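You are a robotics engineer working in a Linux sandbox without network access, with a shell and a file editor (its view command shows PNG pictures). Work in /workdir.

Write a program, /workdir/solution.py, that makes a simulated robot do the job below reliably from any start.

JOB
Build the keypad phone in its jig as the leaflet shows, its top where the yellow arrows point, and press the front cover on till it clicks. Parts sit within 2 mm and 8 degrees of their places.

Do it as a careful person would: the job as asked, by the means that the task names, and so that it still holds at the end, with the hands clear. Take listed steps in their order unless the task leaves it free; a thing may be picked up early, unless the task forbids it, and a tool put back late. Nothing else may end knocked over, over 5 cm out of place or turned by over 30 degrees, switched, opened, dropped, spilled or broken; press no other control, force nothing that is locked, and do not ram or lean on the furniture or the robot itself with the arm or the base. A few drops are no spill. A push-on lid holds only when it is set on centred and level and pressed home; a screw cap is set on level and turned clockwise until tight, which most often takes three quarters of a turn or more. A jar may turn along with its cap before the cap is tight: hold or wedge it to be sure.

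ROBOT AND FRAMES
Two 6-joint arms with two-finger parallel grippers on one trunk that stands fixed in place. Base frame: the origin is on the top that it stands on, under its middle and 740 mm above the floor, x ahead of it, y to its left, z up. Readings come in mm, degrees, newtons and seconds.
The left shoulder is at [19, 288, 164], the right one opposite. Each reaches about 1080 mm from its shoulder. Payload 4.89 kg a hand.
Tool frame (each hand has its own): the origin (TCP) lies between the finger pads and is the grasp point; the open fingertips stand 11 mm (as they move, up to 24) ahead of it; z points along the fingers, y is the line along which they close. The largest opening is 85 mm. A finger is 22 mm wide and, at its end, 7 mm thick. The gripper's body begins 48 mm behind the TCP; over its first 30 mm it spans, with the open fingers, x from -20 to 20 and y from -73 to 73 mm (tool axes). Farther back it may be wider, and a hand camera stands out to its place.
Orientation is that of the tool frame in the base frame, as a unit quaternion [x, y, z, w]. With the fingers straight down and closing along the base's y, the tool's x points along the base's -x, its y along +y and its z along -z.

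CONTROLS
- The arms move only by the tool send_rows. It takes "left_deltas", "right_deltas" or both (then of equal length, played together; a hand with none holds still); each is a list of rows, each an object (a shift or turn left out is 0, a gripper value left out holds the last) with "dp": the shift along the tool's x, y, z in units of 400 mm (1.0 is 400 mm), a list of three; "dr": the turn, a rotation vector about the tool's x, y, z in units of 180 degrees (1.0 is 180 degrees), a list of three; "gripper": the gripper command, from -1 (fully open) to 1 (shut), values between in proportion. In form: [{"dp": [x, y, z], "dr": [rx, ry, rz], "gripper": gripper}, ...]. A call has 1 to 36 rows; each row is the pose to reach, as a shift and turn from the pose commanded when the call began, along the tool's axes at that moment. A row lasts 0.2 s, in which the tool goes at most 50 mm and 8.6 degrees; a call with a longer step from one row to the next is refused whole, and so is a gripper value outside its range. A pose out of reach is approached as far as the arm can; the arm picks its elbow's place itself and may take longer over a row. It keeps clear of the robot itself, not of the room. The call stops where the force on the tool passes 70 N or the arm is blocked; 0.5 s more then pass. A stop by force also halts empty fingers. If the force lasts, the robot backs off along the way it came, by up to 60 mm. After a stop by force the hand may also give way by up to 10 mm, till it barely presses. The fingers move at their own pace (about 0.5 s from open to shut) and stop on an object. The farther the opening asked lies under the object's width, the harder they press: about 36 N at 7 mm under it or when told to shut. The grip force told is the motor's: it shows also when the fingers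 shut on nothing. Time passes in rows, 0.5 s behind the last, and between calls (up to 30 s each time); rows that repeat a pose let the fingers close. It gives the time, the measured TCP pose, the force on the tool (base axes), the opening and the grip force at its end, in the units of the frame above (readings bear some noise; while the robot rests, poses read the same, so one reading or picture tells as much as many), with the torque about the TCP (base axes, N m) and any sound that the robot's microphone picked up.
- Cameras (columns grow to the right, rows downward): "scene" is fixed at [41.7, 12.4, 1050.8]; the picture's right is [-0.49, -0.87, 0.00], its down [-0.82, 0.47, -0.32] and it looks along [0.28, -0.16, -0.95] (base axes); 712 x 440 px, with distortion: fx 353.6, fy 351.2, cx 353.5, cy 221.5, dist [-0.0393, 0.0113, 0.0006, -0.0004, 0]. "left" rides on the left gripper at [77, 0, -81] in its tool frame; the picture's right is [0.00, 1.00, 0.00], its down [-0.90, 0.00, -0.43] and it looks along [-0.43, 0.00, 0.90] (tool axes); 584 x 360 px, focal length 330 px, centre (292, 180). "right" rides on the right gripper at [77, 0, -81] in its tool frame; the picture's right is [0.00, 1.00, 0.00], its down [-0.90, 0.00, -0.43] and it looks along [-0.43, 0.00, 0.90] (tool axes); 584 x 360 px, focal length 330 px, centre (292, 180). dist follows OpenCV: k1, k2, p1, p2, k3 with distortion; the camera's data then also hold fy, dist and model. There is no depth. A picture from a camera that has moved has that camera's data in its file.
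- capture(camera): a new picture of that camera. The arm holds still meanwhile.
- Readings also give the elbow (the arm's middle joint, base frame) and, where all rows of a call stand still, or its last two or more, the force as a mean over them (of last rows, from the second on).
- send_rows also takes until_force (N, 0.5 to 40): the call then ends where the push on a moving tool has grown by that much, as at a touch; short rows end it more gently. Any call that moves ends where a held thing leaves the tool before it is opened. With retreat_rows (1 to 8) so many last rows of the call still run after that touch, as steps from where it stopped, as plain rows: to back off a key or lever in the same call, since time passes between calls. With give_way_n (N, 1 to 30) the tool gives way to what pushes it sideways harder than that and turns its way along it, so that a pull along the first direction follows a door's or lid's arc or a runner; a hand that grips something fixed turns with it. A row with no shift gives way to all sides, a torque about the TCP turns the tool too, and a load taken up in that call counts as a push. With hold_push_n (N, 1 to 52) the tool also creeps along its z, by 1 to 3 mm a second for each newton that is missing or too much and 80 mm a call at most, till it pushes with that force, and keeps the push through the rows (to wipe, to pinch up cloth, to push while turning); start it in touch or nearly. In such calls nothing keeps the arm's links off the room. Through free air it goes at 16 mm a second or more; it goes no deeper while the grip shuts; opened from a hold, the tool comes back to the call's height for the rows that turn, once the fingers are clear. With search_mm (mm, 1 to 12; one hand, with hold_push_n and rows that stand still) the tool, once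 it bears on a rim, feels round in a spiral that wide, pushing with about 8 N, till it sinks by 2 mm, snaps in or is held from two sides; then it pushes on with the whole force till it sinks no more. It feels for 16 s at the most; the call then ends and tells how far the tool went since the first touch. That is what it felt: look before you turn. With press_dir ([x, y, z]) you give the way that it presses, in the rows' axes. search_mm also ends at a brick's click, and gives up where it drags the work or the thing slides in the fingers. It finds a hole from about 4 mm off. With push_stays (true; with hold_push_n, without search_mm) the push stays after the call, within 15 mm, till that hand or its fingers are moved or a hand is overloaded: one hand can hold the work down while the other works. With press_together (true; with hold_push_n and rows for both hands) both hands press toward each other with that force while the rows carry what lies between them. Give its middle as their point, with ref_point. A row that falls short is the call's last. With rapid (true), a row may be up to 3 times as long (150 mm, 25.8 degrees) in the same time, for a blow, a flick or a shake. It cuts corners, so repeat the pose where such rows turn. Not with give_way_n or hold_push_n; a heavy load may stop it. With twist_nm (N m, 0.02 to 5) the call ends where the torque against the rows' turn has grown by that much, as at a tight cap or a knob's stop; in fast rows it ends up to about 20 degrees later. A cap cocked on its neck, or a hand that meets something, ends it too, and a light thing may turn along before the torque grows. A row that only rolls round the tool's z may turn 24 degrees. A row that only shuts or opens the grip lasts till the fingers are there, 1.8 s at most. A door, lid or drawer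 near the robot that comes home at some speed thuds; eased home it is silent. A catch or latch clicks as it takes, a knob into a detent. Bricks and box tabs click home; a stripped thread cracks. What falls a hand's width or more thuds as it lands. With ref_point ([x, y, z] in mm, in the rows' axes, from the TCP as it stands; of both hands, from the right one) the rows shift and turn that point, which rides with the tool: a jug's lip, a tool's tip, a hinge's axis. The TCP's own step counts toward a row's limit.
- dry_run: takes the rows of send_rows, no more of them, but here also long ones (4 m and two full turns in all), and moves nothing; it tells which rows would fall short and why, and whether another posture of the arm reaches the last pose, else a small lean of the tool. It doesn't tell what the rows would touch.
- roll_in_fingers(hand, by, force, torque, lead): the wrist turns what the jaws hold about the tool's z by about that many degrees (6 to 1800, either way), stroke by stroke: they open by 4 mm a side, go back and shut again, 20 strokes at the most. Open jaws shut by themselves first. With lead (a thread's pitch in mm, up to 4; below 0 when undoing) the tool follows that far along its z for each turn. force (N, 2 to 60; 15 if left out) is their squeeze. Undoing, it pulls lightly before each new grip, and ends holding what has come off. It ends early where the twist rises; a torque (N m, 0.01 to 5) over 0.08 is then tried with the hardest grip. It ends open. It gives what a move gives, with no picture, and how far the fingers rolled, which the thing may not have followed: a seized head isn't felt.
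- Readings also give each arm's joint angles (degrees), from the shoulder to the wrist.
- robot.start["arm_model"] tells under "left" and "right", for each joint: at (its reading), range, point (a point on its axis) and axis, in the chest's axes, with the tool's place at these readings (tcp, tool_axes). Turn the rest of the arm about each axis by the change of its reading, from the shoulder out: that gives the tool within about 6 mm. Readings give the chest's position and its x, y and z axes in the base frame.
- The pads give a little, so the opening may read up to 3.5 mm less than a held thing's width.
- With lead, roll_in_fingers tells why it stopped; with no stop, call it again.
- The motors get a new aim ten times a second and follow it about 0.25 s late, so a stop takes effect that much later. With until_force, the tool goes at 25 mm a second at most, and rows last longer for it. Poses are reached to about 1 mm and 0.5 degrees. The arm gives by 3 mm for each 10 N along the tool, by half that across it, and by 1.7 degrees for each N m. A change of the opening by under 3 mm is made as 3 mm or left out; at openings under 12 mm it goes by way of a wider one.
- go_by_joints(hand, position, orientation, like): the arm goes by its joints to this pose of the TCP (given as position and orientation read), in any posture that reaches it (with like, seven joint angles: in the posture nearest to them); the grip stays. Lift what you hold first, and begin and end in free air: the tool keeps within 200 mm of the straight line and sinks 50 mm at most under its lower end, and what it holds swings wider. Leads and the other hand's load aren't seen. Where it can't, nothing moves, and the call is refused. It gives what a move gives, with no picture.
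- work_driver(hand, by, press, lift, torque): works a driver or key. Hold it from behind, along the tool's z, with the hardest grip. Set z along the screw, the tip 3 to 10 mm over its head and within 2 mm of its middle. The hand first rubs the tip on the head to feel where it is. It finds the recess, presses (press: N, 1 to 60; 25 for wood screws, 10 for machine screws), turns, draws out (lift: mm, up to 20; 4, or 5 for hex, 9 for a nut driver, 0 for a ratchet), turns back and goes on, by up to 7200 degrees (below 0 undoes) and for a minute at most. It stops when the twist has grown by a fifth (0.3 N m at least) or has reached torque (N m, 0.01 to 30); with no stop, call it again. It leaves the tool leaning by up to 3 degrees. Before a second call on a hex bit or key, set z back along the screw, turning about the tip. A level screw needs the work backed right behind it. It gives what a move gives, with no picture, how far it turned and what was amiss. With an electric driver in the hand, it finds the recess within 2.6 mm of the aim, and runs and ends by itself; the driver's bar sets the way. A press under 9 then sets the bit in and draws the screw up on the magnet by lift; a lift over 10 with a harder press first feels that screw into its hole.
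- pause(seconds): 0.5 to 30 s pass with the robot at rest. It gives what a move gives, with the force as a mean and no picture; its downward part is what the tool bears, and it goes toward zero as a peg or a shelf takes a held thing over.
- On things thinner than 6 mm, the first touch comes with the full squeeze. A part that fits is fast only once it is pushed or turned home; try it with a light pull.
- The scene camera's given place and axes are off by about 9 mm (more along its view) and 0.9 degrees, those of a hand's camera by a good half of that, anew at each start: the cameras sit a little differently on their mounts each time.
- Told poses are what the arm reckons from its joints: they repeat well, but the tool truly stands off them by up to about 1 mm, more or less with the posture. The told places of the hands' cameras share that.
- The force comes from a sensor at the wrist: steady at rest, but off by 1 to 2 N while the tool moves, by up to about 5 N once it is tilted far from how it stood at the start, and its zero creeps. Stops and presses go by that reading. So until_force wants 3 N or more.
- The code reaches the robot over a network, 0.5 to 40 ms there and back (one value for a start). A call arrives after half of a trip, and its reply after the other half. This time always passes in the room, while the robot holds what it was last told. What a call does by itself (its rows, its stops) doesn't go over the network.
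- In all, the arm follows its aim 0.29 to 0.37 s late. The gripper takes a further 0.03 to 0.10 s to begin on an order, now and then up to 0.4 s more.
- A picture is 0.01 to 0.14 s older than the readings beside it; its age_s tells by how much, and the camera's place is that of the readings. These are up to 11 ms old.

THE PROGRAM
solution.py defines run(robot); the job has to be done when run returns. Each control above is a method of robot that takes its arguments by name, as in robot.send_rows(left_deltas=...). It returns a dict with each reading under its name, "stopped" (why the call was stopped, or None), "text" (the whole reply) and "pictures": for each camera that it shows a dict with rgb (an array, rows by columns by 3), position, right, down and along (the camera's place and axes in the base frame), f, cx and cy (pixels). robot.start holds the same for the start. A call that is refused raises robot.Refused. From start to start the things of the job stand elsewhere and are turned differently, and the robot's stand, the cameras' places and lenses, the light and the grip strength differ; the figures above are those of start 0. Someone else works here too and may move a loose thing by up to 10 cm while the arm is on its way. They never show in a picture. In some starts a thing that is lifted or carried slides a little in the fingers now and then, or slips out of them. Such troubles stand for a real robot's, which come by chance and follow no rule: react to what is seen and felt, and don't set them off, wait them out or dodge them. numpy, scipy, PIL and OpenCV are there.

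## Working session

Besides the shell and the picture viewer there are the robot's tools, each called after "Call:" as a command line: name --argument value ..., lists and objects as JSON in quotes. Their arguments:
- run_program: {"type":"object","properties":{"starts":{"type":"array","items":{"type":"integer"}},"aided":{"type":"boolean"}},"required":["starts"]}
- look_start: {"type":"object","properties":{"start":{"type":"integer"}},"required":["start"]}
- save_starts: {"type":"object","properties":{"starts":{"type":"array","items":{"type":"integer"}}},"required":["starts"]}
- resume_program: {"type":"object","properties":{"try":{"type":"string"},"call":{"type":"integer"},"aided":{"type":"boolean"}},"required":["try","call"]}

Start 0 reads:
time: 0.0
left_position: [545.8, 128.3, 306.4]
left_orientation: [0.0, 1.0, -0.001, -0.001]
left_force: [0.0, 0.0, 0.0]
left_torque: [0.0, 0.0, 0.0]
left_opening: 85.0
left_grasp_force: 0.1
left_joint angles: [17.2, 8.2, 0.0, 87.1, 95.3, 89.9, 17.2]
left_elbow: [116.0, 395.0, 585.0]
right_position: [674.5, -412.4, 282.6]
right_orientation: [0.0, 1.0, 0.0, -0.001]
right_force: [0.0, 0.0, 0.0]
right_torque: [0.0, 0.0, 0.0]
right_opening: 85.0
right_grasp_force: 0.0
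right_joint angles: [-11.9, 15.2, 0.0, 82.1, 97.2, 90.0, -11.9]
right_elbow: [170.1, -436.0, 574.1]
chest position: [-0.1, 0.1, 163.8]
chest axes: [[1.0, -0.0002, 0.0], [0.0002, 1.0, 0.0], [0.0, 0.0, 1.0]]
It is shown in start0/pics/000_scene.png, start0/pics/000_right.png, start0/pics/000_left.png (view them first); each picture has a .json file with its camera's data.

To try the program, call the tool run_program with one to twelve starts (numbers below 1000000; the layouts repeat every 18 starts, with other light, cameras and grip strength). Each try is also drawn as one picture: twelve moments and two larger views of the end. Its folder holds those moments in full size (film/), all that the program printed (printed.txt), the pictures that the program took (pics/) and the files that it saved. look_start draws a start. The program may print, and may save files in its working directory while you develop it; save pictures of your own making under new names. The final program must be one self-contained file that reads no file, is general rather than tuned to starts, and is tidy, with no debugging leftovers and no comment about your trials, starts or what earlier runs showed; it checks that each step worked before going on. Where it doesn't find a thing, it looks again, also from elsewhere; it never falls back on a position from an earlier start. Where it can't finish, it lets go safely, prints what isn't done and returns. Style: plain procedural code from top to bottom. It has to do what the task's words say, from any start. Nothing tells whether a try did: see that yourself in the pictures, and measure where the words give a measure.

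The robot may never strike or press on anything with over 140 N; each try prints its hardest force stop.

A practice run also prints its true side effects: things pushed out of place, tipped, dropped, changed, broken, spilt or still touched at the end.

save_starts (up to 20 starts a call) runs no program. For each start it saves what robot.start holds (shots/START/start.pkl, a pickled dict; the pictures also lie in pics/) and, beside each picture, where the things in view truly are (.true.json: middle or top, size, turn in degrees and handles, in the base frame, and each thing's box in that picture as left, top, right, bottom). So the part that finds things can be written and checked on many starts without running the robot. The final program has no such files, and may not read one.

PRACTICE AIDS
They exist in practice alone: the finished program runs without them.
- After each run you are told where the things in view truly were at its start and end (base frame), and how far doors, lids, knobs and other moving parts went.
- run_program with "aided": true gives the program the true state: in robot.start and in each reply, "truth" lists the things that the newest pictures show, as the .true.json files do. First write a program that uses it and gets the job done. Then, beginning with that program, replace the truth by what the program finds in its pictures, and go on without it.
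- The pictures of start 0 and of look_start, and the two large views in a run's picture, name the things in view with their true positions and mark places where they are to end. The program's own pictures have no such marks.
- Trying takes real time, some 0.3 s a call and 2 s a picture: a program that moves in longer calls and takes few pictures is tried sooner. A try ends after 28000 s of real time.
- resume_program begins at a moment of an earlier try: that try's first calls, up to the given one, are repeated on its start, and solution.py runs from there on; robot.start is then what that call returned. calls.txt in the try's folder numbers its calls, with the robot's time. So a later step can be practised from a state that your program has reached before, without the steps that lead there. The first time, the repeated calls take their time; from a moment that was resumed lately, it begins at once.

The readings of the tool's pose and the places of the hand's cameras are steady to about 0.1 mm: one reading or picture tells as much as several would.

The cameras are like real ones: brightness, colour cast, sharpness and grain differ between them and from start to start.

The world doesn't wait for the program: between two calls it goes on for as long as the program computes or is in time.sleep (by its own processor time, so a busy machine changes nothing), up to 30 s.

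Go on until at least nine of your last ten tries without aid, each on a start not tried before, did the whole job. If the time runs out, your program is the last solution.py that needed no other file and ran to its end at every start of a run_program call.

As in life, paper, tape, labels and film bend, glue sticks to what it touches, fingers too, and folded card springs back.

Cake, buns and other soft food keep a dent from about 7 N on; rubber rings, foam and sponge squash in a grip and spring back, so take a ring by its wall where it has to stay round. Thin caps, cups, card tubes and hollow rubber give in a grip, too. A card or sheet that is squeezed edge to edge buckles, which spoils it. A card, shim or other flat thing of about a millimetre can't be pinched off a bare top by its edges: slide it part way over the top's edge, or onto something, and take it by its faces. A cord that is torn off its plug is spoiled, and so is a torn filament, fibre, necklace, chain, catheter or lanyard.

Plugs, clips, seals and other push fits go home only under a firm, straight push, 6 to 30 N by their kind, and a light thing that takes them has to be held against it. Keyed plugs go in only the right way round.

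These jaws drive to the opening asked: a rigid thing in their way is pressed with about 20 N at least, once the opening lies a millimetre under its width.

```bash
cd /workdir; ls -laR . | head -50; cat start0/pics/*.json; nproc; free -g; python3 -c "import cv2, scipy, numpy; print(cv2.__version__, scipy.__version__, numpy.__version__)"
```

```text
.:
total 16
drwxr-xr-x  4 agent agent 4096 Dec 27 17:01 .
drwxr-xr-x 22 root  root  4096 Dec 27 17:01 ..
drwxr-xr-x  2 agent agent 4096 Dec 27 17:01 pics
drwxr-xr-x  3 agent agent 4096 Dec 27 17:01 start0

./pics:
total 8
drwxr-xr-x 2 agent agent 4096 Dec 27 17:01 .
drwxr-xr-x 4 agent agent 4096 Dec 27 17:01 ..

./start0:
total 12
drwxr-xr-x 3 agent agent 4096 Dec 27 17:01 .
drwxr-xr-x 4 agent agent 4096 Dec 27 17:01 ..
drwxr-xr-x 2 agent agent 4096 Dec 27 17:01 pics

./start0/pics:
total 896
drwxr-xr-x 2 agent agent   4096 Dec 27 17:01 .
drwxr-xr-x 3 agent agent   4096 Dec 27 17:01 ..
-rw-r--r-- 1 agent agent    194 Jan  1  1970 000_left.json
-rw-r--r-- 1 agent agent 257446 Jan  1  1970 000_left.png
-rw-r--r-- 1 agent agent    193 Jan  1  1970 000_right.json
-rw-r--r-- 1 agent agent 235840 Jan  1  1970 000_right.png
-rw-r--r-- 1 agent agent    274 Jan  1  1970 000_scene.json
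-rw-r--r-- 1 agent agent 400587 Jan  1  1970 000_scene.png
{"position": [467.8, 129.1, 387.7], "right": [-0.0013, 1.0, -0.0016], "down": [0.9035, 0.0018, 0.4284], "along": [0.4284, -0.0009, -0.9035], "f": 329.9, "cx": 292.0, "cy": 180.0, "age_s": 0.053}{"position": [598.5, -413.6, 364.2], "right": [-0.0009, 1.0, 0.0002], "down": [0.9036, 0.0008, 0.4285], "along": [0.4285, 0.0007, -0.9036], "f": 329.9, "cx": 292.0, "cy": 180.0, "age_s": 0.022}{"position": [41.7, 12.4, 1050.8], "right": [-0.4932, -0.8699, 0.0], "down": [-0.8234, 0.4669, -0.3225], "along": [0.2805, -0.1591, -0.9466], "f": 353.6, "cx": 353.5, "cy": 221.5, "fy": 351.2, "dist": [-0.0393, 0.0113, 0.0006, -0.0004, 0], "model": "radial", "age_s": 0.046}2
               total        used        free      shared  buff/cache   available
Mem:               3           0           3           0           0           3
Swap:              0           0           0
4.12.0 1.16.1 2.3.5
```

View /workdir/start0/pics/000_scene.png

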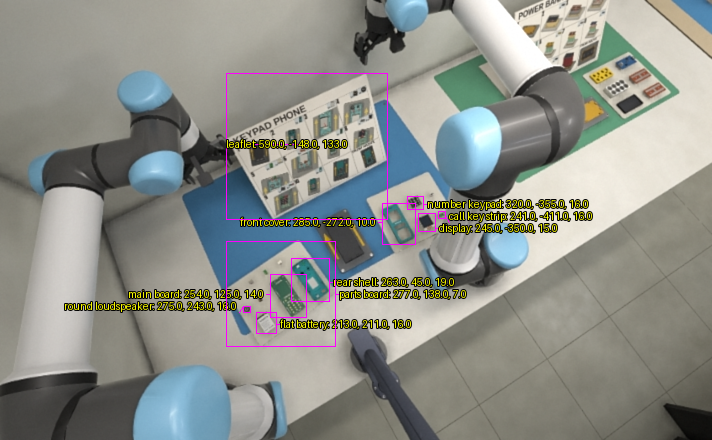

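View /workdir/start0/pics/000_right.png

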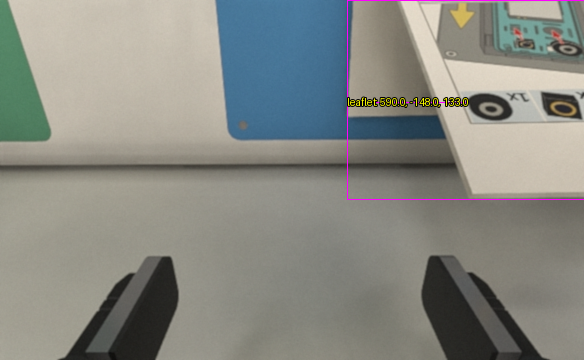

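View /workdir/start0/pics/000_left.png

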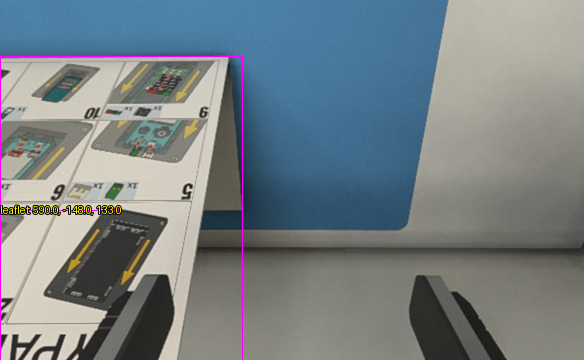

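Call:
save_starts --starts '[0,1,2,3,4,5,6,7,8,9,10,11,12,13,14,15,16,17]'

```text
shots/0: start.pkl, pics/000_scene.true.json, pics/000_right.true.json, pics/000_left.true.json
shots/1: start.pkl, pics/000_scene.true.json, pics/000_right.true.json, pics/000_left.true.json
shots/2: start.pkl, pics/000_scene.true.json, pics/000_right.true.json, pics/000_left.true.json
shots/3: start.pkl, pics/000_scene.true.json, pics/000_right.true.json, pics/000_left.true.json
shots/4: start.pkl, pics/000_scene.true.json, pics/000_right.true.json, pics/000_left.true.json
shots/5: start.pkl, pics/000_scene.true.json, pics/000_right.true.json, pics/000_left.true.json
shots/6: start.pkl, pics/000_scene.true.json, pics/000_right.true.json, pics/000_left.true.json
shots/7: start.pkl, pics/000_scene.true.json, pics/000_right.true.json, pics/000_left.true.json
shots/8: start.pkl, pics/000_scene.true.json, pics/000_right.true.json, pics/000_left.true.json
shots/9: start.pkl, pics/000_scene.true.json, pics/000_right.true.json, pics/000_left.true.json
shots/10: start.pkl, pics/000_scene.true.json, pics/000_right.true.json, pics/000_left.true.json
shots/11: start.pkl, pics/000_scene.true.json, pics/000_right.true.json, pics/000_left.true.json
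shots/12: start.pkl, pics/000_scene.true.json, pics/000_right.true.json, pics/000_left.true.json
shots/13: start.pkl, pics/000_scene.true.json, pics/000_right.true.json, pics/000_left.true.json
shots/14: start.pkl, pics/000_scene.true.json, pics/000_right.true.json, pics/000_left.true.json
shots/15: start.pkl, pics/000_scene.true.json, pics/000_right.true.json, pics/000_left.true.json
shots/16: start.pkl, pics/000_scene.true.json, pics/000_right.true.json, pics/000_left.true.json
shots/17: start.pkl, pics/000_scene.true.json, pics/000_right.true.json, pics/000_left.true.json
```

Call:
look_start --start 1

```text
time: 0.0
left_position: [576.9, 230.5, 310.3]
left_orientation: [0.0, 1.0, -0.001, 0.001]
left_force: [0.0, 0.0, 0.0]
left_torque: [0.0, 0.0, 0.0]
left_opening: 85.2
left_grasp_force: 0.1
left_joint angles: [6.0, 5.8, 0.0, 89.3, 95.2, 90.0, 6.0]
left_elbow: [101.9, 409.0, 587.0]
right_position: [526.9, -191.7, 346.2]
right_orientation: [0.0, 1.0, 0.0, 0.0]
right_force: [0.0, 0.0, 0.0]
right_torque: [0.0, 0.0, 0.0]
right_opening: 85.2
right_grasp_force: 0.0
right_joint angles: [11.1, 1.4, 0.0, 88.7, 90.1, 90.0, 11.1]
right_elbow: [69.1, -411.2, 588.9]
chest position: [-0.1, -0.0, 164.1]
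chest axes: [[1.0, 0.0, 0.0], [0.0, 1.0, 0.0], [0.0, 0.0, 1.0]]
pictures: runs/002_start1/pics/000_scene.png, runs/002_start1/pics/000_right.png, runs/002_start1/pics/000_left.png
```

```bash
cd /workdir; ls shots/0 shots/0/pics; cat shots/0/pics/000_scene.true.json; echo; python3 -c "
import pickle
s=pickle.load(open('shots/0/start.pkl','rb'))
for k,v in s.items():
    if k=='pictures':
        for c,p in v.items(): print(c,{a:(b if a!='rgb' else b.shape) for a,b in p.items()})
    else: print(k,v)
"
python3 -c "
import cv2,numpy as np
ims=[cv2.imread(f'shots/{i}/pics/000_scene.png') for i in range(18)]
print([i.shape for i in ims])
for k in range(3):
    a=np.vstack([np.hstack([cv2.resize(x,(712,440)) for x in ims[6*k+2*r:6*k+2*r+2]]) for r in range(3)])
    cv2.imwrite(f'pics/scenes{k}.png',a)
"
```

```text
shots/0:
pics
start.pkl

shots/0/pics:
000_left.json
000_left.png
000_left.true.json
000_right.json
000_right.png
000_right.true.json
000_scene.json
000_scene.png
000_scene.true.json
{"time_s": 0.0, "things": [{"name": "rear shell", "centre": [263.0, 45.0, 19.0], "size": [54.0, 126.0, 11.0], "yaw": -83.0, "tilt": 0, "foot_top_z": [13.0, 24.0], "box": [291, 258, 329, 301]}, {"name": "flat battery", "centre": [213.0, 211.0, 16.0], "size": [34.0, 50.0, 5.0], "yaw": -83.0, "tilt": 0, "foot_top_z": [13.0, 18.0], "box": [256, 312, 276, 333]}, {"name": "round loudspeaker", "centre": [275.0, 243.0, 16.0], "size": [18.0, 18.0, 5.0], "yaw": -83.0, "tilt": 0, "foot_top_z": [13.0, 18.0], "box": [243, 306, 250, 312]}, {"name": "main board", "centre": [254.0, 125.0, 14.0], "size": [49.0, 120.0, 3.0], "yaw": -83.0, "tilt": 0, "foot_top_z": [13.0, 16.0], "box": [270, 274, 306, 317]}, {"name": "display", "centre": [245.0, -350.0, 15.0], "size": [38.0, 46.0, 4.0], "yaw": -94.0, "tilt":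 0, "foot_top_z": [13.0, 17.0], "box": [418, 213, 435, 231]}, {"name": "call key strip", "centre": [241.0, -411.0, 16.0], "size": [38.0, 13.0, 6.0], "yaw": -94.0, "tilt": 0, "foot_top_z": [13.0, 19.0], "box": [438, 211, 445, 218]}, {"name": "number keypad", "centre": [320.0, -355.0, 16.0], "size": [38.0, 35.0, 6.0], "yaw": -94.0, "tilt": 0, "foot_top_z": [13.0, 19.0], "box": [407, 196, 423, 209]}, {"name": "front cover", "centre": [285.0, -272.0, 10.0], "size": [54.0, 126.0, 10.0], "yaw": -94.0, "tilt": 0, "foot_top_z": [5.0, 16.0], "box": [382, 203, 415, 244]}, {"name": "leaflet", "centre": [590.0, -148.0, 133.0], "size": [420.0, 193.0, 265.0], "yaw": -89.0, "tilt": 0, "foot_top_z": [0.0, 265.0], "box": [226, 73, 387, 219]}, {"name": "parts board", "centre": [277.0, 138.0, 7.0], "size": [260.0, 200.0, 13.0], "yaw": -83.0, "tilt": 0, "foot_top_z": [0.0, 13.0], "box": [226, 241, 335, 346]}]}
stopped None
text time: 0.0
left_position: [545.8, 128.3, 306.4]
left_orientation: [0.0, 1.0, -0.001, -0.001]
left_force: [0.0, 0.0, 0.0]
left_torque: [0.0, 0.0, 0.0]
left_opening: 85.0
left_grasp_force: 0.1
left_joint angles: [17.2, 8.2, 0.0, 87.1, 95.3, 89.9, 17.2]
left_elbow: [116.0, 395.0, 585.0]
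right_position: [674.5, -412.4, 282.6]
right_orientation: [0.0, 1.0, 0.0, -0.001]
right_force: [0.0, 0.0, 0.0]
right_torque: [0.0, 0.0, 0.0]
right_opening: 85.0
right_grasp_force: 0.0
right_joint angles: [-11.9, 15.2, 0.0, 82.1, 97.2, 90.0, -11.9]
right_elbow: [170.1, -436.0, 574.1]
chest position: [-0.1, 0.1, 163.8]
chest axes: [[1.0, -0.0002, 0.0], [0.0002, 1.0, 0.0], [0.0, 0.0, 1.0]]
time 0.0
left_position [545.8, 128.3, 306.4]
left_orientation [0.0, 1.0, -0.001, -0.001]
left_force [0.0, 0.0, 0.0]
left_torque [0.0, 0.0, 0.0]
left_opening 85.0
left_grasp_force 0.1
left_joint angles [17.2, 8.2, 0.0, 87.1, 95.3, 89.9, 17.2]
left_elbow [116.0, 395.0, 585.0]
right_position [674.5, -412.4, 282.6]
right_orientation [0.0, 1.0, 0.0, -0.001]
right_force [0.0, 0.0, 0.0]
right_torque [0.0, 0.0, 0.0]
right_opening 85.0
right_grasp_force 0.0
right_joint angles [-11.9, 15.2, 0.0, 82.1, 97.2, 90.0, -11.9]
right_elbow [170.1, -436.0, 574.1]
chest position [-0.1, 0.1, 163.8]
chest axes [[1.0, -0.0002, 0.0], [0.0002, 1.0, 0.0], [0.0, 0.0, 1.0]]
scene {'position': array([  41.7,   12.4, 1050.8]), 'right': array([-0.4932, -0.8699,  0.    ]), 'down': array([-0.8234,  0.4669, -0.3225]), 'along': array([ 0.2805, -0.1591, -0.9466]), 'f': 353.6, 'cx': 353.5, 'cy': 221.5, 'fy': 351.2, 'dist': array([-0.0393,  0.0113,  0.0006, -0.0004,  0.    ]), 'model': 'radial', 'age_s': 0.046, 'rgb': (440, 712, 3)}
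right {'position': array([ 598.5, -413.6,  364.2]), 'right': array([-9.e-04,  1.e+00,  2.e-04]), 'down': array([9.036e-01, 8.000e-04, 4.285e-01]), 'along': array([ 4.285e-01,  7.000e-04, -9.036e-01]), 'f': 329.9, 'cx': 292.0, 'cy': 180.0, 'age_s': 0.022, 'rgb': (360, 584, 3)}
left {'position': array([467.8, 129.1, 387.7]), 'right': array([-0.0013,  1.    , -0.0016]), 'down': array([0.9035, 0.0018, 0.4284]), 'along': array([ 4.284e-01, -9.000e-04, -9.035e-01]), 'f': 329.9, 'cx': 292.0, 'cy': 180.0, 'age_s': 0.053, 'rgb': (360, 584, 3)}
arm_model {'left': {'at': [17.24, 8.15, 0.0, 87.15, 95.28, 89.88, 17.23], 'range': [[-170.0, 170.0], [-95.0, 112.0], [0.0, 0.0], [2.0, 164.0], [-66.0, 273.0], [-170.0, 170.0], [-175.0, 175.0]], 'point': [[60.0, 420.0, 0.0], [19.1, 288.2, 0.0], [19.1, 288.2, 0.0], [115.5, 395.5, 420.7], [488.3, 279.8, 384.5], [450.6, 158.5, 384.5], [546.0, 128.6, 284.5]], 'axis': [[0.0, 0.0, -1.0], [0.2964, 0.9551, 0.0], [0.0, 0.0, 0.0], [0.2964, 0.9551, 0.0], [-0.2964, -0.9551, 0.0], [0.9551, -0.2964, -0.0004], [0.001, 0.0019, 1.0]], 'slides': [False, False, False, False, False, False, False], 'tcp': [545.9, 128.4, 142.4], 'tool_axes': [[-1.0, 0.0002, 0.001], [0.0002, 1.0, -0.0019], [-0.001, -0.0019, -1.0]]}, 'right': {'at': [-11.87, 15.19, 0.0, 82.09, 97.23, 90.02, -11.85], 'range': [[-170.0, 170.0], [-95.0, 112.0], [0.0, 0.0], [2.0, 164.0], [-66.0, 273.0], [-170.0, 170.0], [-175.0, 175.0]], 'point': [[60.0, -420.0, 0.0], [88.4, -284.9, 0.0], [88.4, -284.9, 0.0], [170.4, -436.1, 410.2], [551.0, -516.0, 360.5], [577.1, -391.7, 360.5], [674.9, -412.3, 260.4]], 'axis': [[0.0, 0.0, 1.0], [0.2056, 0.9786, 0.0], [0.0, 0.0, 0.0], [0.2056, 0.9786, 0.0], [-0.2056, -0.9786, 0.0], [-0.9786, 0.2056, 0.0008], [-0.0009, -0.0002, -1.0]], 'slides': [False, False, False, False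, False, False, False], 'tcp': [674.7, -412.3, 118.4], 'tool_axes': [[-1.0, 0.0003, 0.0009], [0.0003, 1.0, -0.0002], [-0.0009, -0.0002, -1.0]]}}
[(440, 712, 3), (440, 712, 3), (440, 712, 3), (440, 712, 3), (440, 712, 3), (440, 712, 3), (440, 712, 3), (440, 712, 3), (440, 712, 3), (440, 712, 3), (440, 712, 3), (440, 712, 3), (440, 712, 3), (440, 712, 3), (440, 712, 3), (440, 712, 3), (440, 712, 3), (440, 712, 3)]
```

View /workdir/runs/002_start1/pics/000_scene.png

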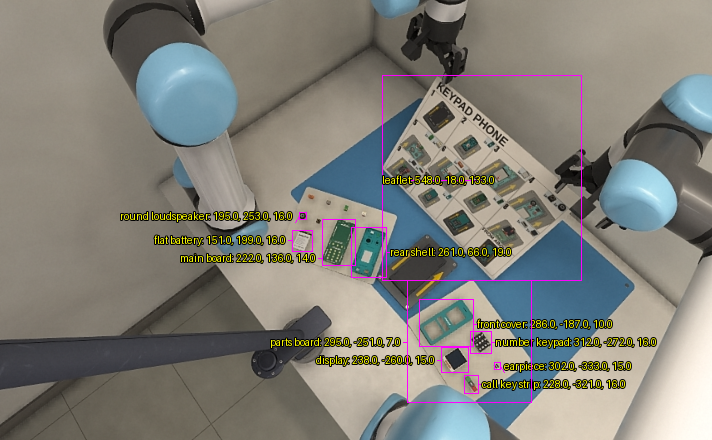

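View /workdir/pics/scenes0.png

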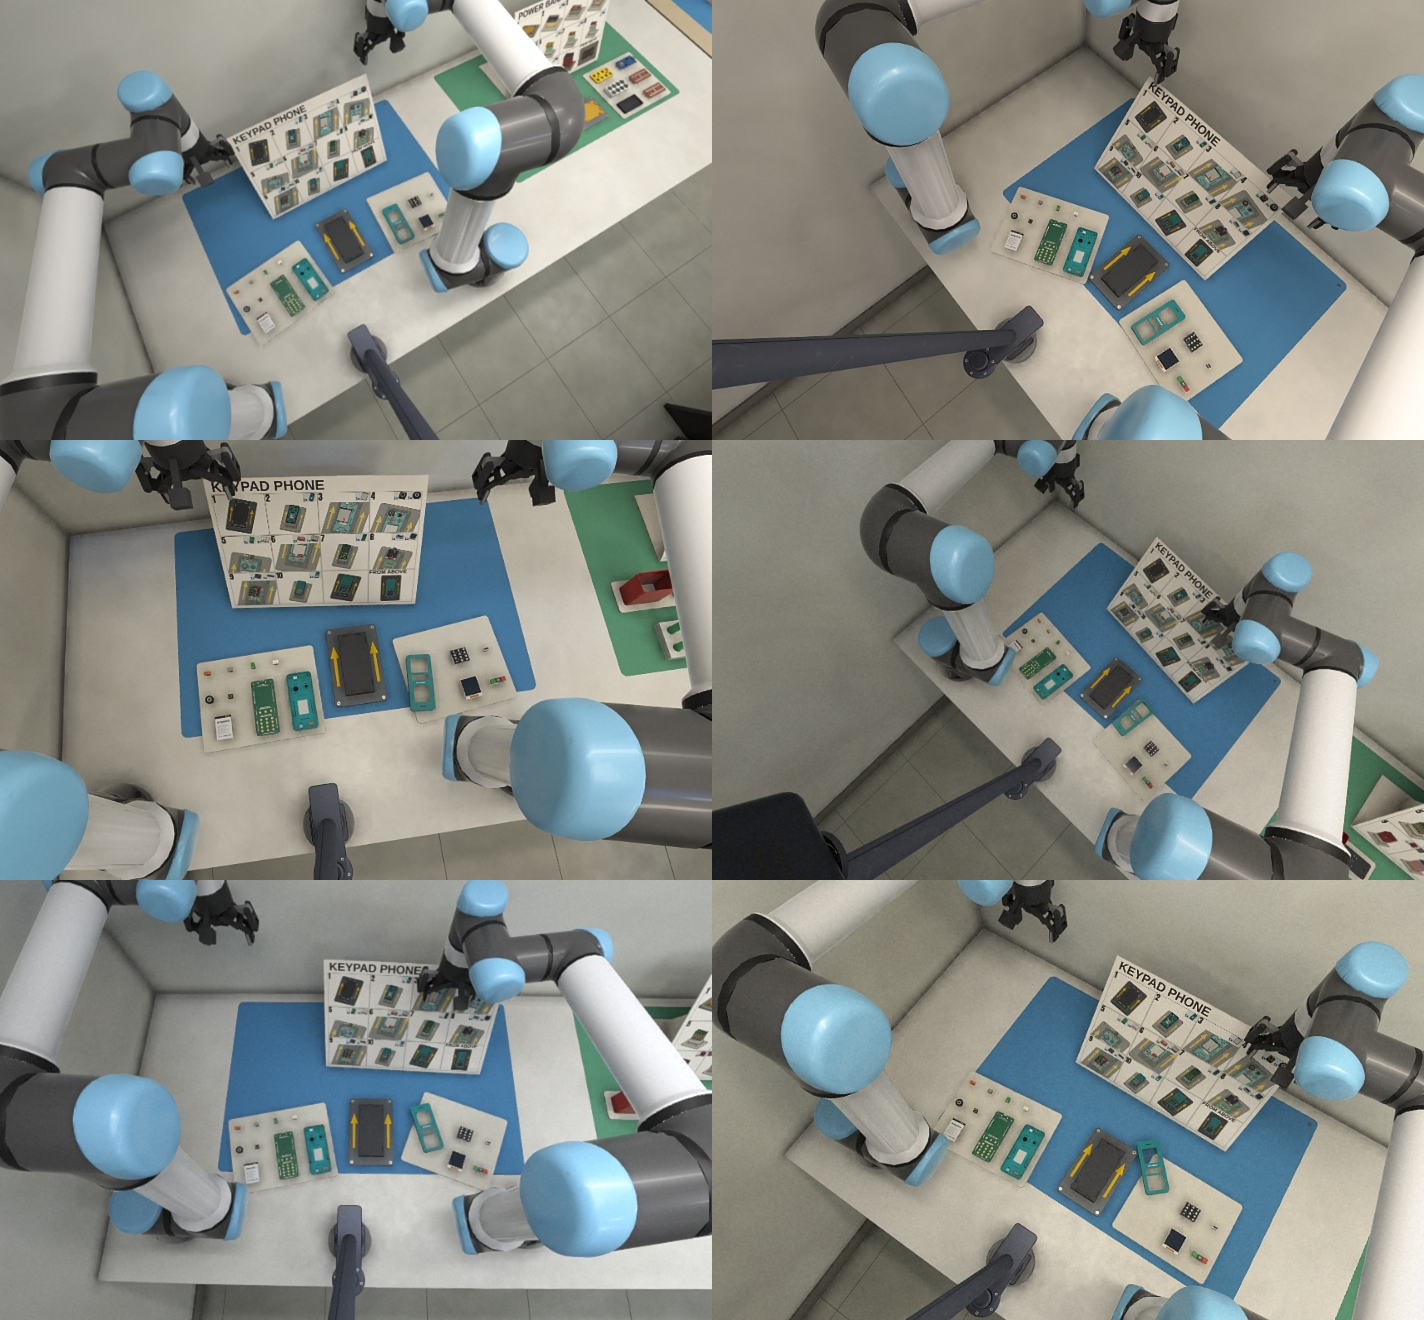

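```bash
cd /workdir; python3 -c "
import json,pickle,numpy as np
for i in range(18):
    s=pickle.load(open(f'shots/{i}/start.pkl','rb'))
    d={}
    for c in ['scene','left','right']:
        for t in json.load(open(f'shots/{i}/pics/000_{c}.true.json'))['things']:
            d[(t['name'],tuple(t['centre']))]=t
    print('==',i,s['left_position'],s['right_position'],s['chest position'],s['pictures']['scene']['position'], s['pictures']['left']['f'],s['pictures']['right']['f'])
    print('; '.join(f\"{t['name']} {[int(x) for x in t['centre']]} {int(t['yaw'])}\" for t in d.values()))
sz={}
for i in range(18):
    for t in json.load(open(f'shots/{i}/pics/000_scene.true.json'))['things']:
        sz.setdefault(t['name'],set()).add((tuple(t['size']),tuple(t['foot_top_z'])))
for k in sz: print(k,sz[k])
"
```

```text
== 0 [545.8, 128.3, 306.4] [674.5, -412.4, 282.6] [-0.1, 0.1, 163.8] [  41.7   12.4 1050.8] 329.9 329.9
rear shell [263, 45, 19] -83; flat battery [213, 211, 16] -83; round loudspeaker [275, 243, 16] -83; main board [254, 125, 14] -83; display [245, -350, 15] -94; call key strip [241, -411, 16] -94; number keypad [320, -355, 16] -94; front cover [285, -272, 10] -94; leaflet [590, -148, 133] -89; parts board [277, 138, 7] -83
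== 1 [576.9, 230.5, 310.3] [526.9, -191.7, 346.2] [-0.1, -0.0, 164.1] [  31.3 -161.   993.9] 329.9 329.9
rear shell [261, 66, 19] -60; flat battery [151, 199, 16] -60; round loudspeaker [195, 253, 16] -60; main board [222, 136, 14] -60; display [238, -260, 15] -99; earpiece [302, -333, 15] -99; call key strip [228, -321, 16] -99; number keypad [312, -272, 16] -99; front cover [286, -187, 10] -99; leaflet [548, 18, 133] -91; parts board [295, -251, 7] -99
== 2 [546.2, 126.8, 347.9] [512.9, -391.7, 307.0] [0.2, -0.1, 163.9] [ 42.4 -46.4 996.7] 329.9 329.9
rear shell [256, 26, 19] -88; flat battery [221, 195, 16] -88; round loudspeaker [285, 222, 16] -88; square camera [286, 177, 16] -88; torch lamp [349, 74, 16] -88; headphone socket [348, 124, 16] -88; charging socket [346, 173, 16] -88; vibration motor [345, 223, 16] -88; main board [253, 106, 14] -88; display [233, -340, 15] -83; earpiece [315, -392, 15] -83; call key strip [241, -401, 16] -83; number keypad [308, -330, 16] -83; front cover [261, -233, 10] 85; leaflet [567, -58, 133] -96; parts board [285, -315, 7] -83
== 3 [602.1, 466.7, 254.9] [544.8, -131.3, 277.4] [-0.0, 0.0, 164.2] [  37.9  -95.9 1081.6] 329.9 329.9
rear shell [210, 144, 19] -98; flat battery [203, 317, 16] -98; round loudspeaker [270, 333, 16] -98; main board [221, 224, 14] -98; display [185, -203, 15] -97; call key strip [177, -265, 16] -97; number keypad [259, -212, 16] -97; front cover [295, -112, 10] 79; leaflet [585, -29, 133] -99; parts board [241, -192, 7] -97
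== 4 [606.9, 265.1, 331.3] [518.2, -214.0, 247.4] [0.1, 0.1, 163.9] [ -18.5   -8.6 1038.5] 329.9 329.9
rear shell [221, 86, 19] -78; flat battery [157, 246, 16] -78; round loudspeaker [216, 284, 16] -78; main board [205, 164, 14] -78; display [194, -264, 15] -111; call key strip [172, -322, 16] -111; number keypad [264, -290, 16] -111; front cover [282, -194, 10] -75; leaflet [543, -141, 133] -93; parts board [252, -267, 7] -111
== 5 [598.3, 326.9, 260.9] [547.1, -233.4, 309.4] [-0.0, 0.0, 164.0] [  62.9 -107.  1061.7] 329.9 329.9
rear shell [214, 119, 19] -84; flat battery [168, 285, 16] -84; round loudspeaker [230, 316, 16] -84; torch lamp [305, 173, 16] -84; headphone socket [300, 223, 16] -84; main board [207, 198, 14] -84; display [227, -273, 15] -90; earpiece [302, -335, 15] -90; call key strip [227, -335, 16] -90; number keypad [302, -273, 16] -90; front cover [347, -152, 11] -50; leaflet [571, -69, 133] -91; parts board [282, -255, 7] -90
== 6 [553.1, 92.9, 337.0] [557.5, -444.5, 295.9] [-0.0, 0.1, 164.0] [  13.3   46.4 1039.6] 329.9 329.9
rear shell [195, 9, 19] -87; flat battery [155, 177, 16] -87; round loudspeaker [219, 205, 16] -87; main board [190, 88, 14] -87; display [262, -353, 15] -72; call key strip [281, -412, 16] -72; number keypad [334, -330, 16] -72; front cover [253, -253, 10] -107; leaflet [583, -147, 133] -95; parts board [309, -319, 7] -72
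== 7 [524.3, 197.2, 334.2] [533.4, -174.9, 342.3] [-0.0, 0.1, 163.9] [ 25.9 -57.6 988.7] 329.9 329.9
rear shell [256, 100, 19] -65; flat battery [156, 241, 16] -65; round loudspeaker [204, 291, 16] -65; main board [222, 172, 14] -65; display [190, -284, 15] -98; call key strip [182, -346, 16] -98; number keypad [265, -294, 16] -98; front cover [282, -187, 10] 100; leaflet [510, -180, 133] -93; parts board [240, 192, 7] -65
== 8 [610.7, 192.3, 272.0] [500.2, -343.5, 254.8] [-0.1, 0.1, 164.0] [ 126.5 -813.6  598.6] 329.9 329.9
rear shell [299, 24, 19] -91; flat battery [272, 194, 16] -91; round loudspeaker [338, 218, 16] -91; torch lamp [395, 67, 16] -91; headphone socket [396, 117, 16] -91; main board [300, 104, 14] -91; display [220, -290, 15] -103; earpiece [280, -367, 15] -103; call key strip [207, -351, 16] -103; number keypad [293, -307, 16] -103; front cover [272, -220, 10] -103; leaflet [581, -203, 133] -90; parts board [278, -285, 7] -103; parts board [326, 113, 7] -91
== 9 [530.3, 413.0, 338.6] [542.6, -142.5, 320.1] [0.1, -0.0, 164.1] [-104.7    9.1  823.3] 329.9 329.9
rear shell [95, 121, 19] -87; flat battery [56, 290, 16] -87; main board [91, 201, 14] -87; display [141, -218, 15] -87; call key strip [145, -279, 16] -87; number keypad [216, -213, 16] -87; front cover [171, -136, 10] -87; leaflet [479, 104, 133] -84
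== 10 [616.9, 301.4, 337.8] [638.3, -221.0, 243.5] [0.1, 0.0, 164.1] [ -23.4   70.4 1031.3] 329.9 329.9
rear shell [280, 118, 19] -95; flat battery [264, 290, 16] -95; round loudspeaker [331, 309, 16] -95; square camera [328, 264, 16] -95; torch lamp [379, 155, 16] -95; headphone socket [383, 205, 16] -95; charging socket [387, 254, 16] -95; vibration motor [391, 304, 16] -95; main board [287, 197, 14] -95; display [203, -255, 15] -90; earpiece [278, -317, 15] -90; call key strip [203, -317, 16] -90; number keypad [278, -255, 16] -90; front cover [326, -123, 9] 98; leaflet [576, 14, 133] -96
== 11 [556.5, 413.1, 338.2] [528.5, -187.1, 343.6] [0.0, -0.0, 163.9] [  16.3 -160.7 1053.5] 329.9 329.9
rear shell [262, 169, 19] -87; flat battery [222, 337, 16] -87; round loudspeaker [286, 366, 16] -87; main board [257, 249, 14] -87; display [275, -267, 15] -88; earpiece [352, -327, 15] -88; call key strip [277, -329, 16] -88; number keypad [350, -265, 16] -88; front cover [377, -167, 10] 118; leaflet [592, -65, 133] -80; parts board [329, -247, 7] -88
== 12 [547.9, 120.7, 264.8] [624.4, -368.8, 258.7] [-0.0, 0.2, 164.0] [ 40.6  52.7 988.2] 329.9 329.9
rear shell [294, 75, 19] -96; flat battery [284, 247, 16] -96; round loudspeaker [351, 265, 16] -96; main board [303, 154, 14] -96; display [287, -381, 15] -74; call key strip [305, -440, 16] -74; number keypad [359, -359, 16] -74; front cover [298, -294, 10] -74; leaflet [613, -24, 133] -86; parts board [329, 161, 7] -96; parts board [335, -348, 7] -74
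== 13 [554.7, 85.9, 344.5] [533.2, -343.0, 343.7] [0.1, 0.0, 164.0] [  -9.9  106.3 1004.5] 329.9 329.9
rear shell [245, 34, 19] -64; flat battery [144, 174, 16] -64; round loudspeaker [192, 225, 16] -64; main board [210, 106, 14] -64; display [215, -354, 15] -80; call key strip [226, -415, 16] -80; number keypad [289, -340, 16] -80; front cover [302, -249, 10] 86; leaflet [576, -104, 133] -105; parts board [266, -326, 7] -80
== 14 [555.6, 77.4, 325.0] [592.1, -497.9, 342.6] [-0.0, -0.1, 164.0] [ -94.3  -35.9 1074.3] 329.9 329.9
rear shell [189, 68, 19] -104; flat battery [202, 241, 16] -104; round loudspeaker [271, 249, 16] -104; main board [209, 146, 14] -104; number keypad [291, -354, 16] -71; front cover [227, -292, 10] -71; leaflet [603, -146, 133] -84
== 15 [635.4, 321.0, 280.8] [626.6, -282.0, 297.6] [0.2, -0.1, 163.8] [  27.6   22.4 1067.9] 329.9 329.9
rear shell [258, 105, 19] -83; flat battery [207, 270, 16] -83; round loudspeaker [269, 302, 16] -83; main board [248, 184, 14] -83; display [231, -304, 15] -66; call key strip [256, -361, 16] -66; number keypad [299, -273, 16] -66; front cover [229, -217, 10] -66; leaflet [539, 68, 133] -88
== 16 [547.4, 123.3, 347.3] [660.8, -442.6, 305.7] [0.0, 0.0, 163.9] [  146.5 -1010.1   369. ] 329.9 329.9
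rear shell [266, 57, 19] -91; flat battery [239, 228, 16] -91; round loudspeaker [304, 252, 16] -91; main board [267, 137, 14] -91; display [198, -315, 15] -98; earpiece [263, -387, 15] -98; call key strip [189, -376, 16] -98; number keypad [272, -326, 16] -98; front cover [245, -241, 10] -98; leaflet [581, 8, 133] -80; parts board [292, 147, 7] -91
== 17 [498.0, 259.0, 333.6] [531.0, -180.0, 346.2] [-0.1, 0.1, 164.0] [ 72.5 317.3 960.6] 329.9 329.9
rear shell [238, 150, 19] -115; flat battery [282, 317, 16] -115; round loudspeaker [352, 312, 16] -115; square camera [333, 271, 16] -115; torch lamp [343, 151, 16] -115; headphone socket [364, 196, 16] -115; charging socket [385, 242, 16] -115; vibration motor [406, 287, 16] -115; main board [272, 223, 14] -115; display [156, -216, 15] -103; call key strip [142, -277, 16] -103; number keypad [229, -233, 16] -103; front cover [293, -117, 10] 91; leaflet [579, 28, 133] -90; parts board [299, 221, 7] -115
rear shell {((54.0, 126.0, 11.0), (13.0, 24.0))}
flat battery {((34.0, 50.0, 5.0), (13.0, 18.0))}
round loudspeaker {((18.0, 18.0, 5.0), (13.0, 18.0))}
main board {((49.0, 120.0, 3.0), (13.0, 16.0))}
display {((38.0, 46.0, 4.0), (13.0, 17.0))}
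call key strip {((38.0, 13.0, 6.0), (13.0, 19.0))}
number keypad {((38.0, 35.0, 6.0), (13.0, 19.0))}
front cover {((54.0, 126.0, 10.0), (5.0, 16.0)), ((54.0, 126.0, 10.0), (0.0, 19.0)), ((54.0, 126.0, 10.0), (0.0, 21.0)), ((54.0, 126.0, 10.0), (0.0, 18.0))}
leaflet {((420.0, 193.0, 265.0), (0.0, 265.0))}
parts board {((260.0, 200.0, 13.0), (0.0, 13.0)), ((230.0, 200.0, 13.0), (0.0, 13.0))}
earpiece {((14.0, 7.0, 4.0), (13.0, 17.0))}
square camera {((10.0, 10.0, 5.0), (13.0, 18.0))}
torch lamp {((12.0, 9.0, 5.0), (13.0, 18.0))}
headphone socket {((8.0, 14.0, 5.0), (13.0, 18.0))}
charging socket {((11.0, 9.0, 5.0), (13.0, 18.0))}
vibration motor {((15.0, 7.0, 5.0), (13.0, 18.0))}
```

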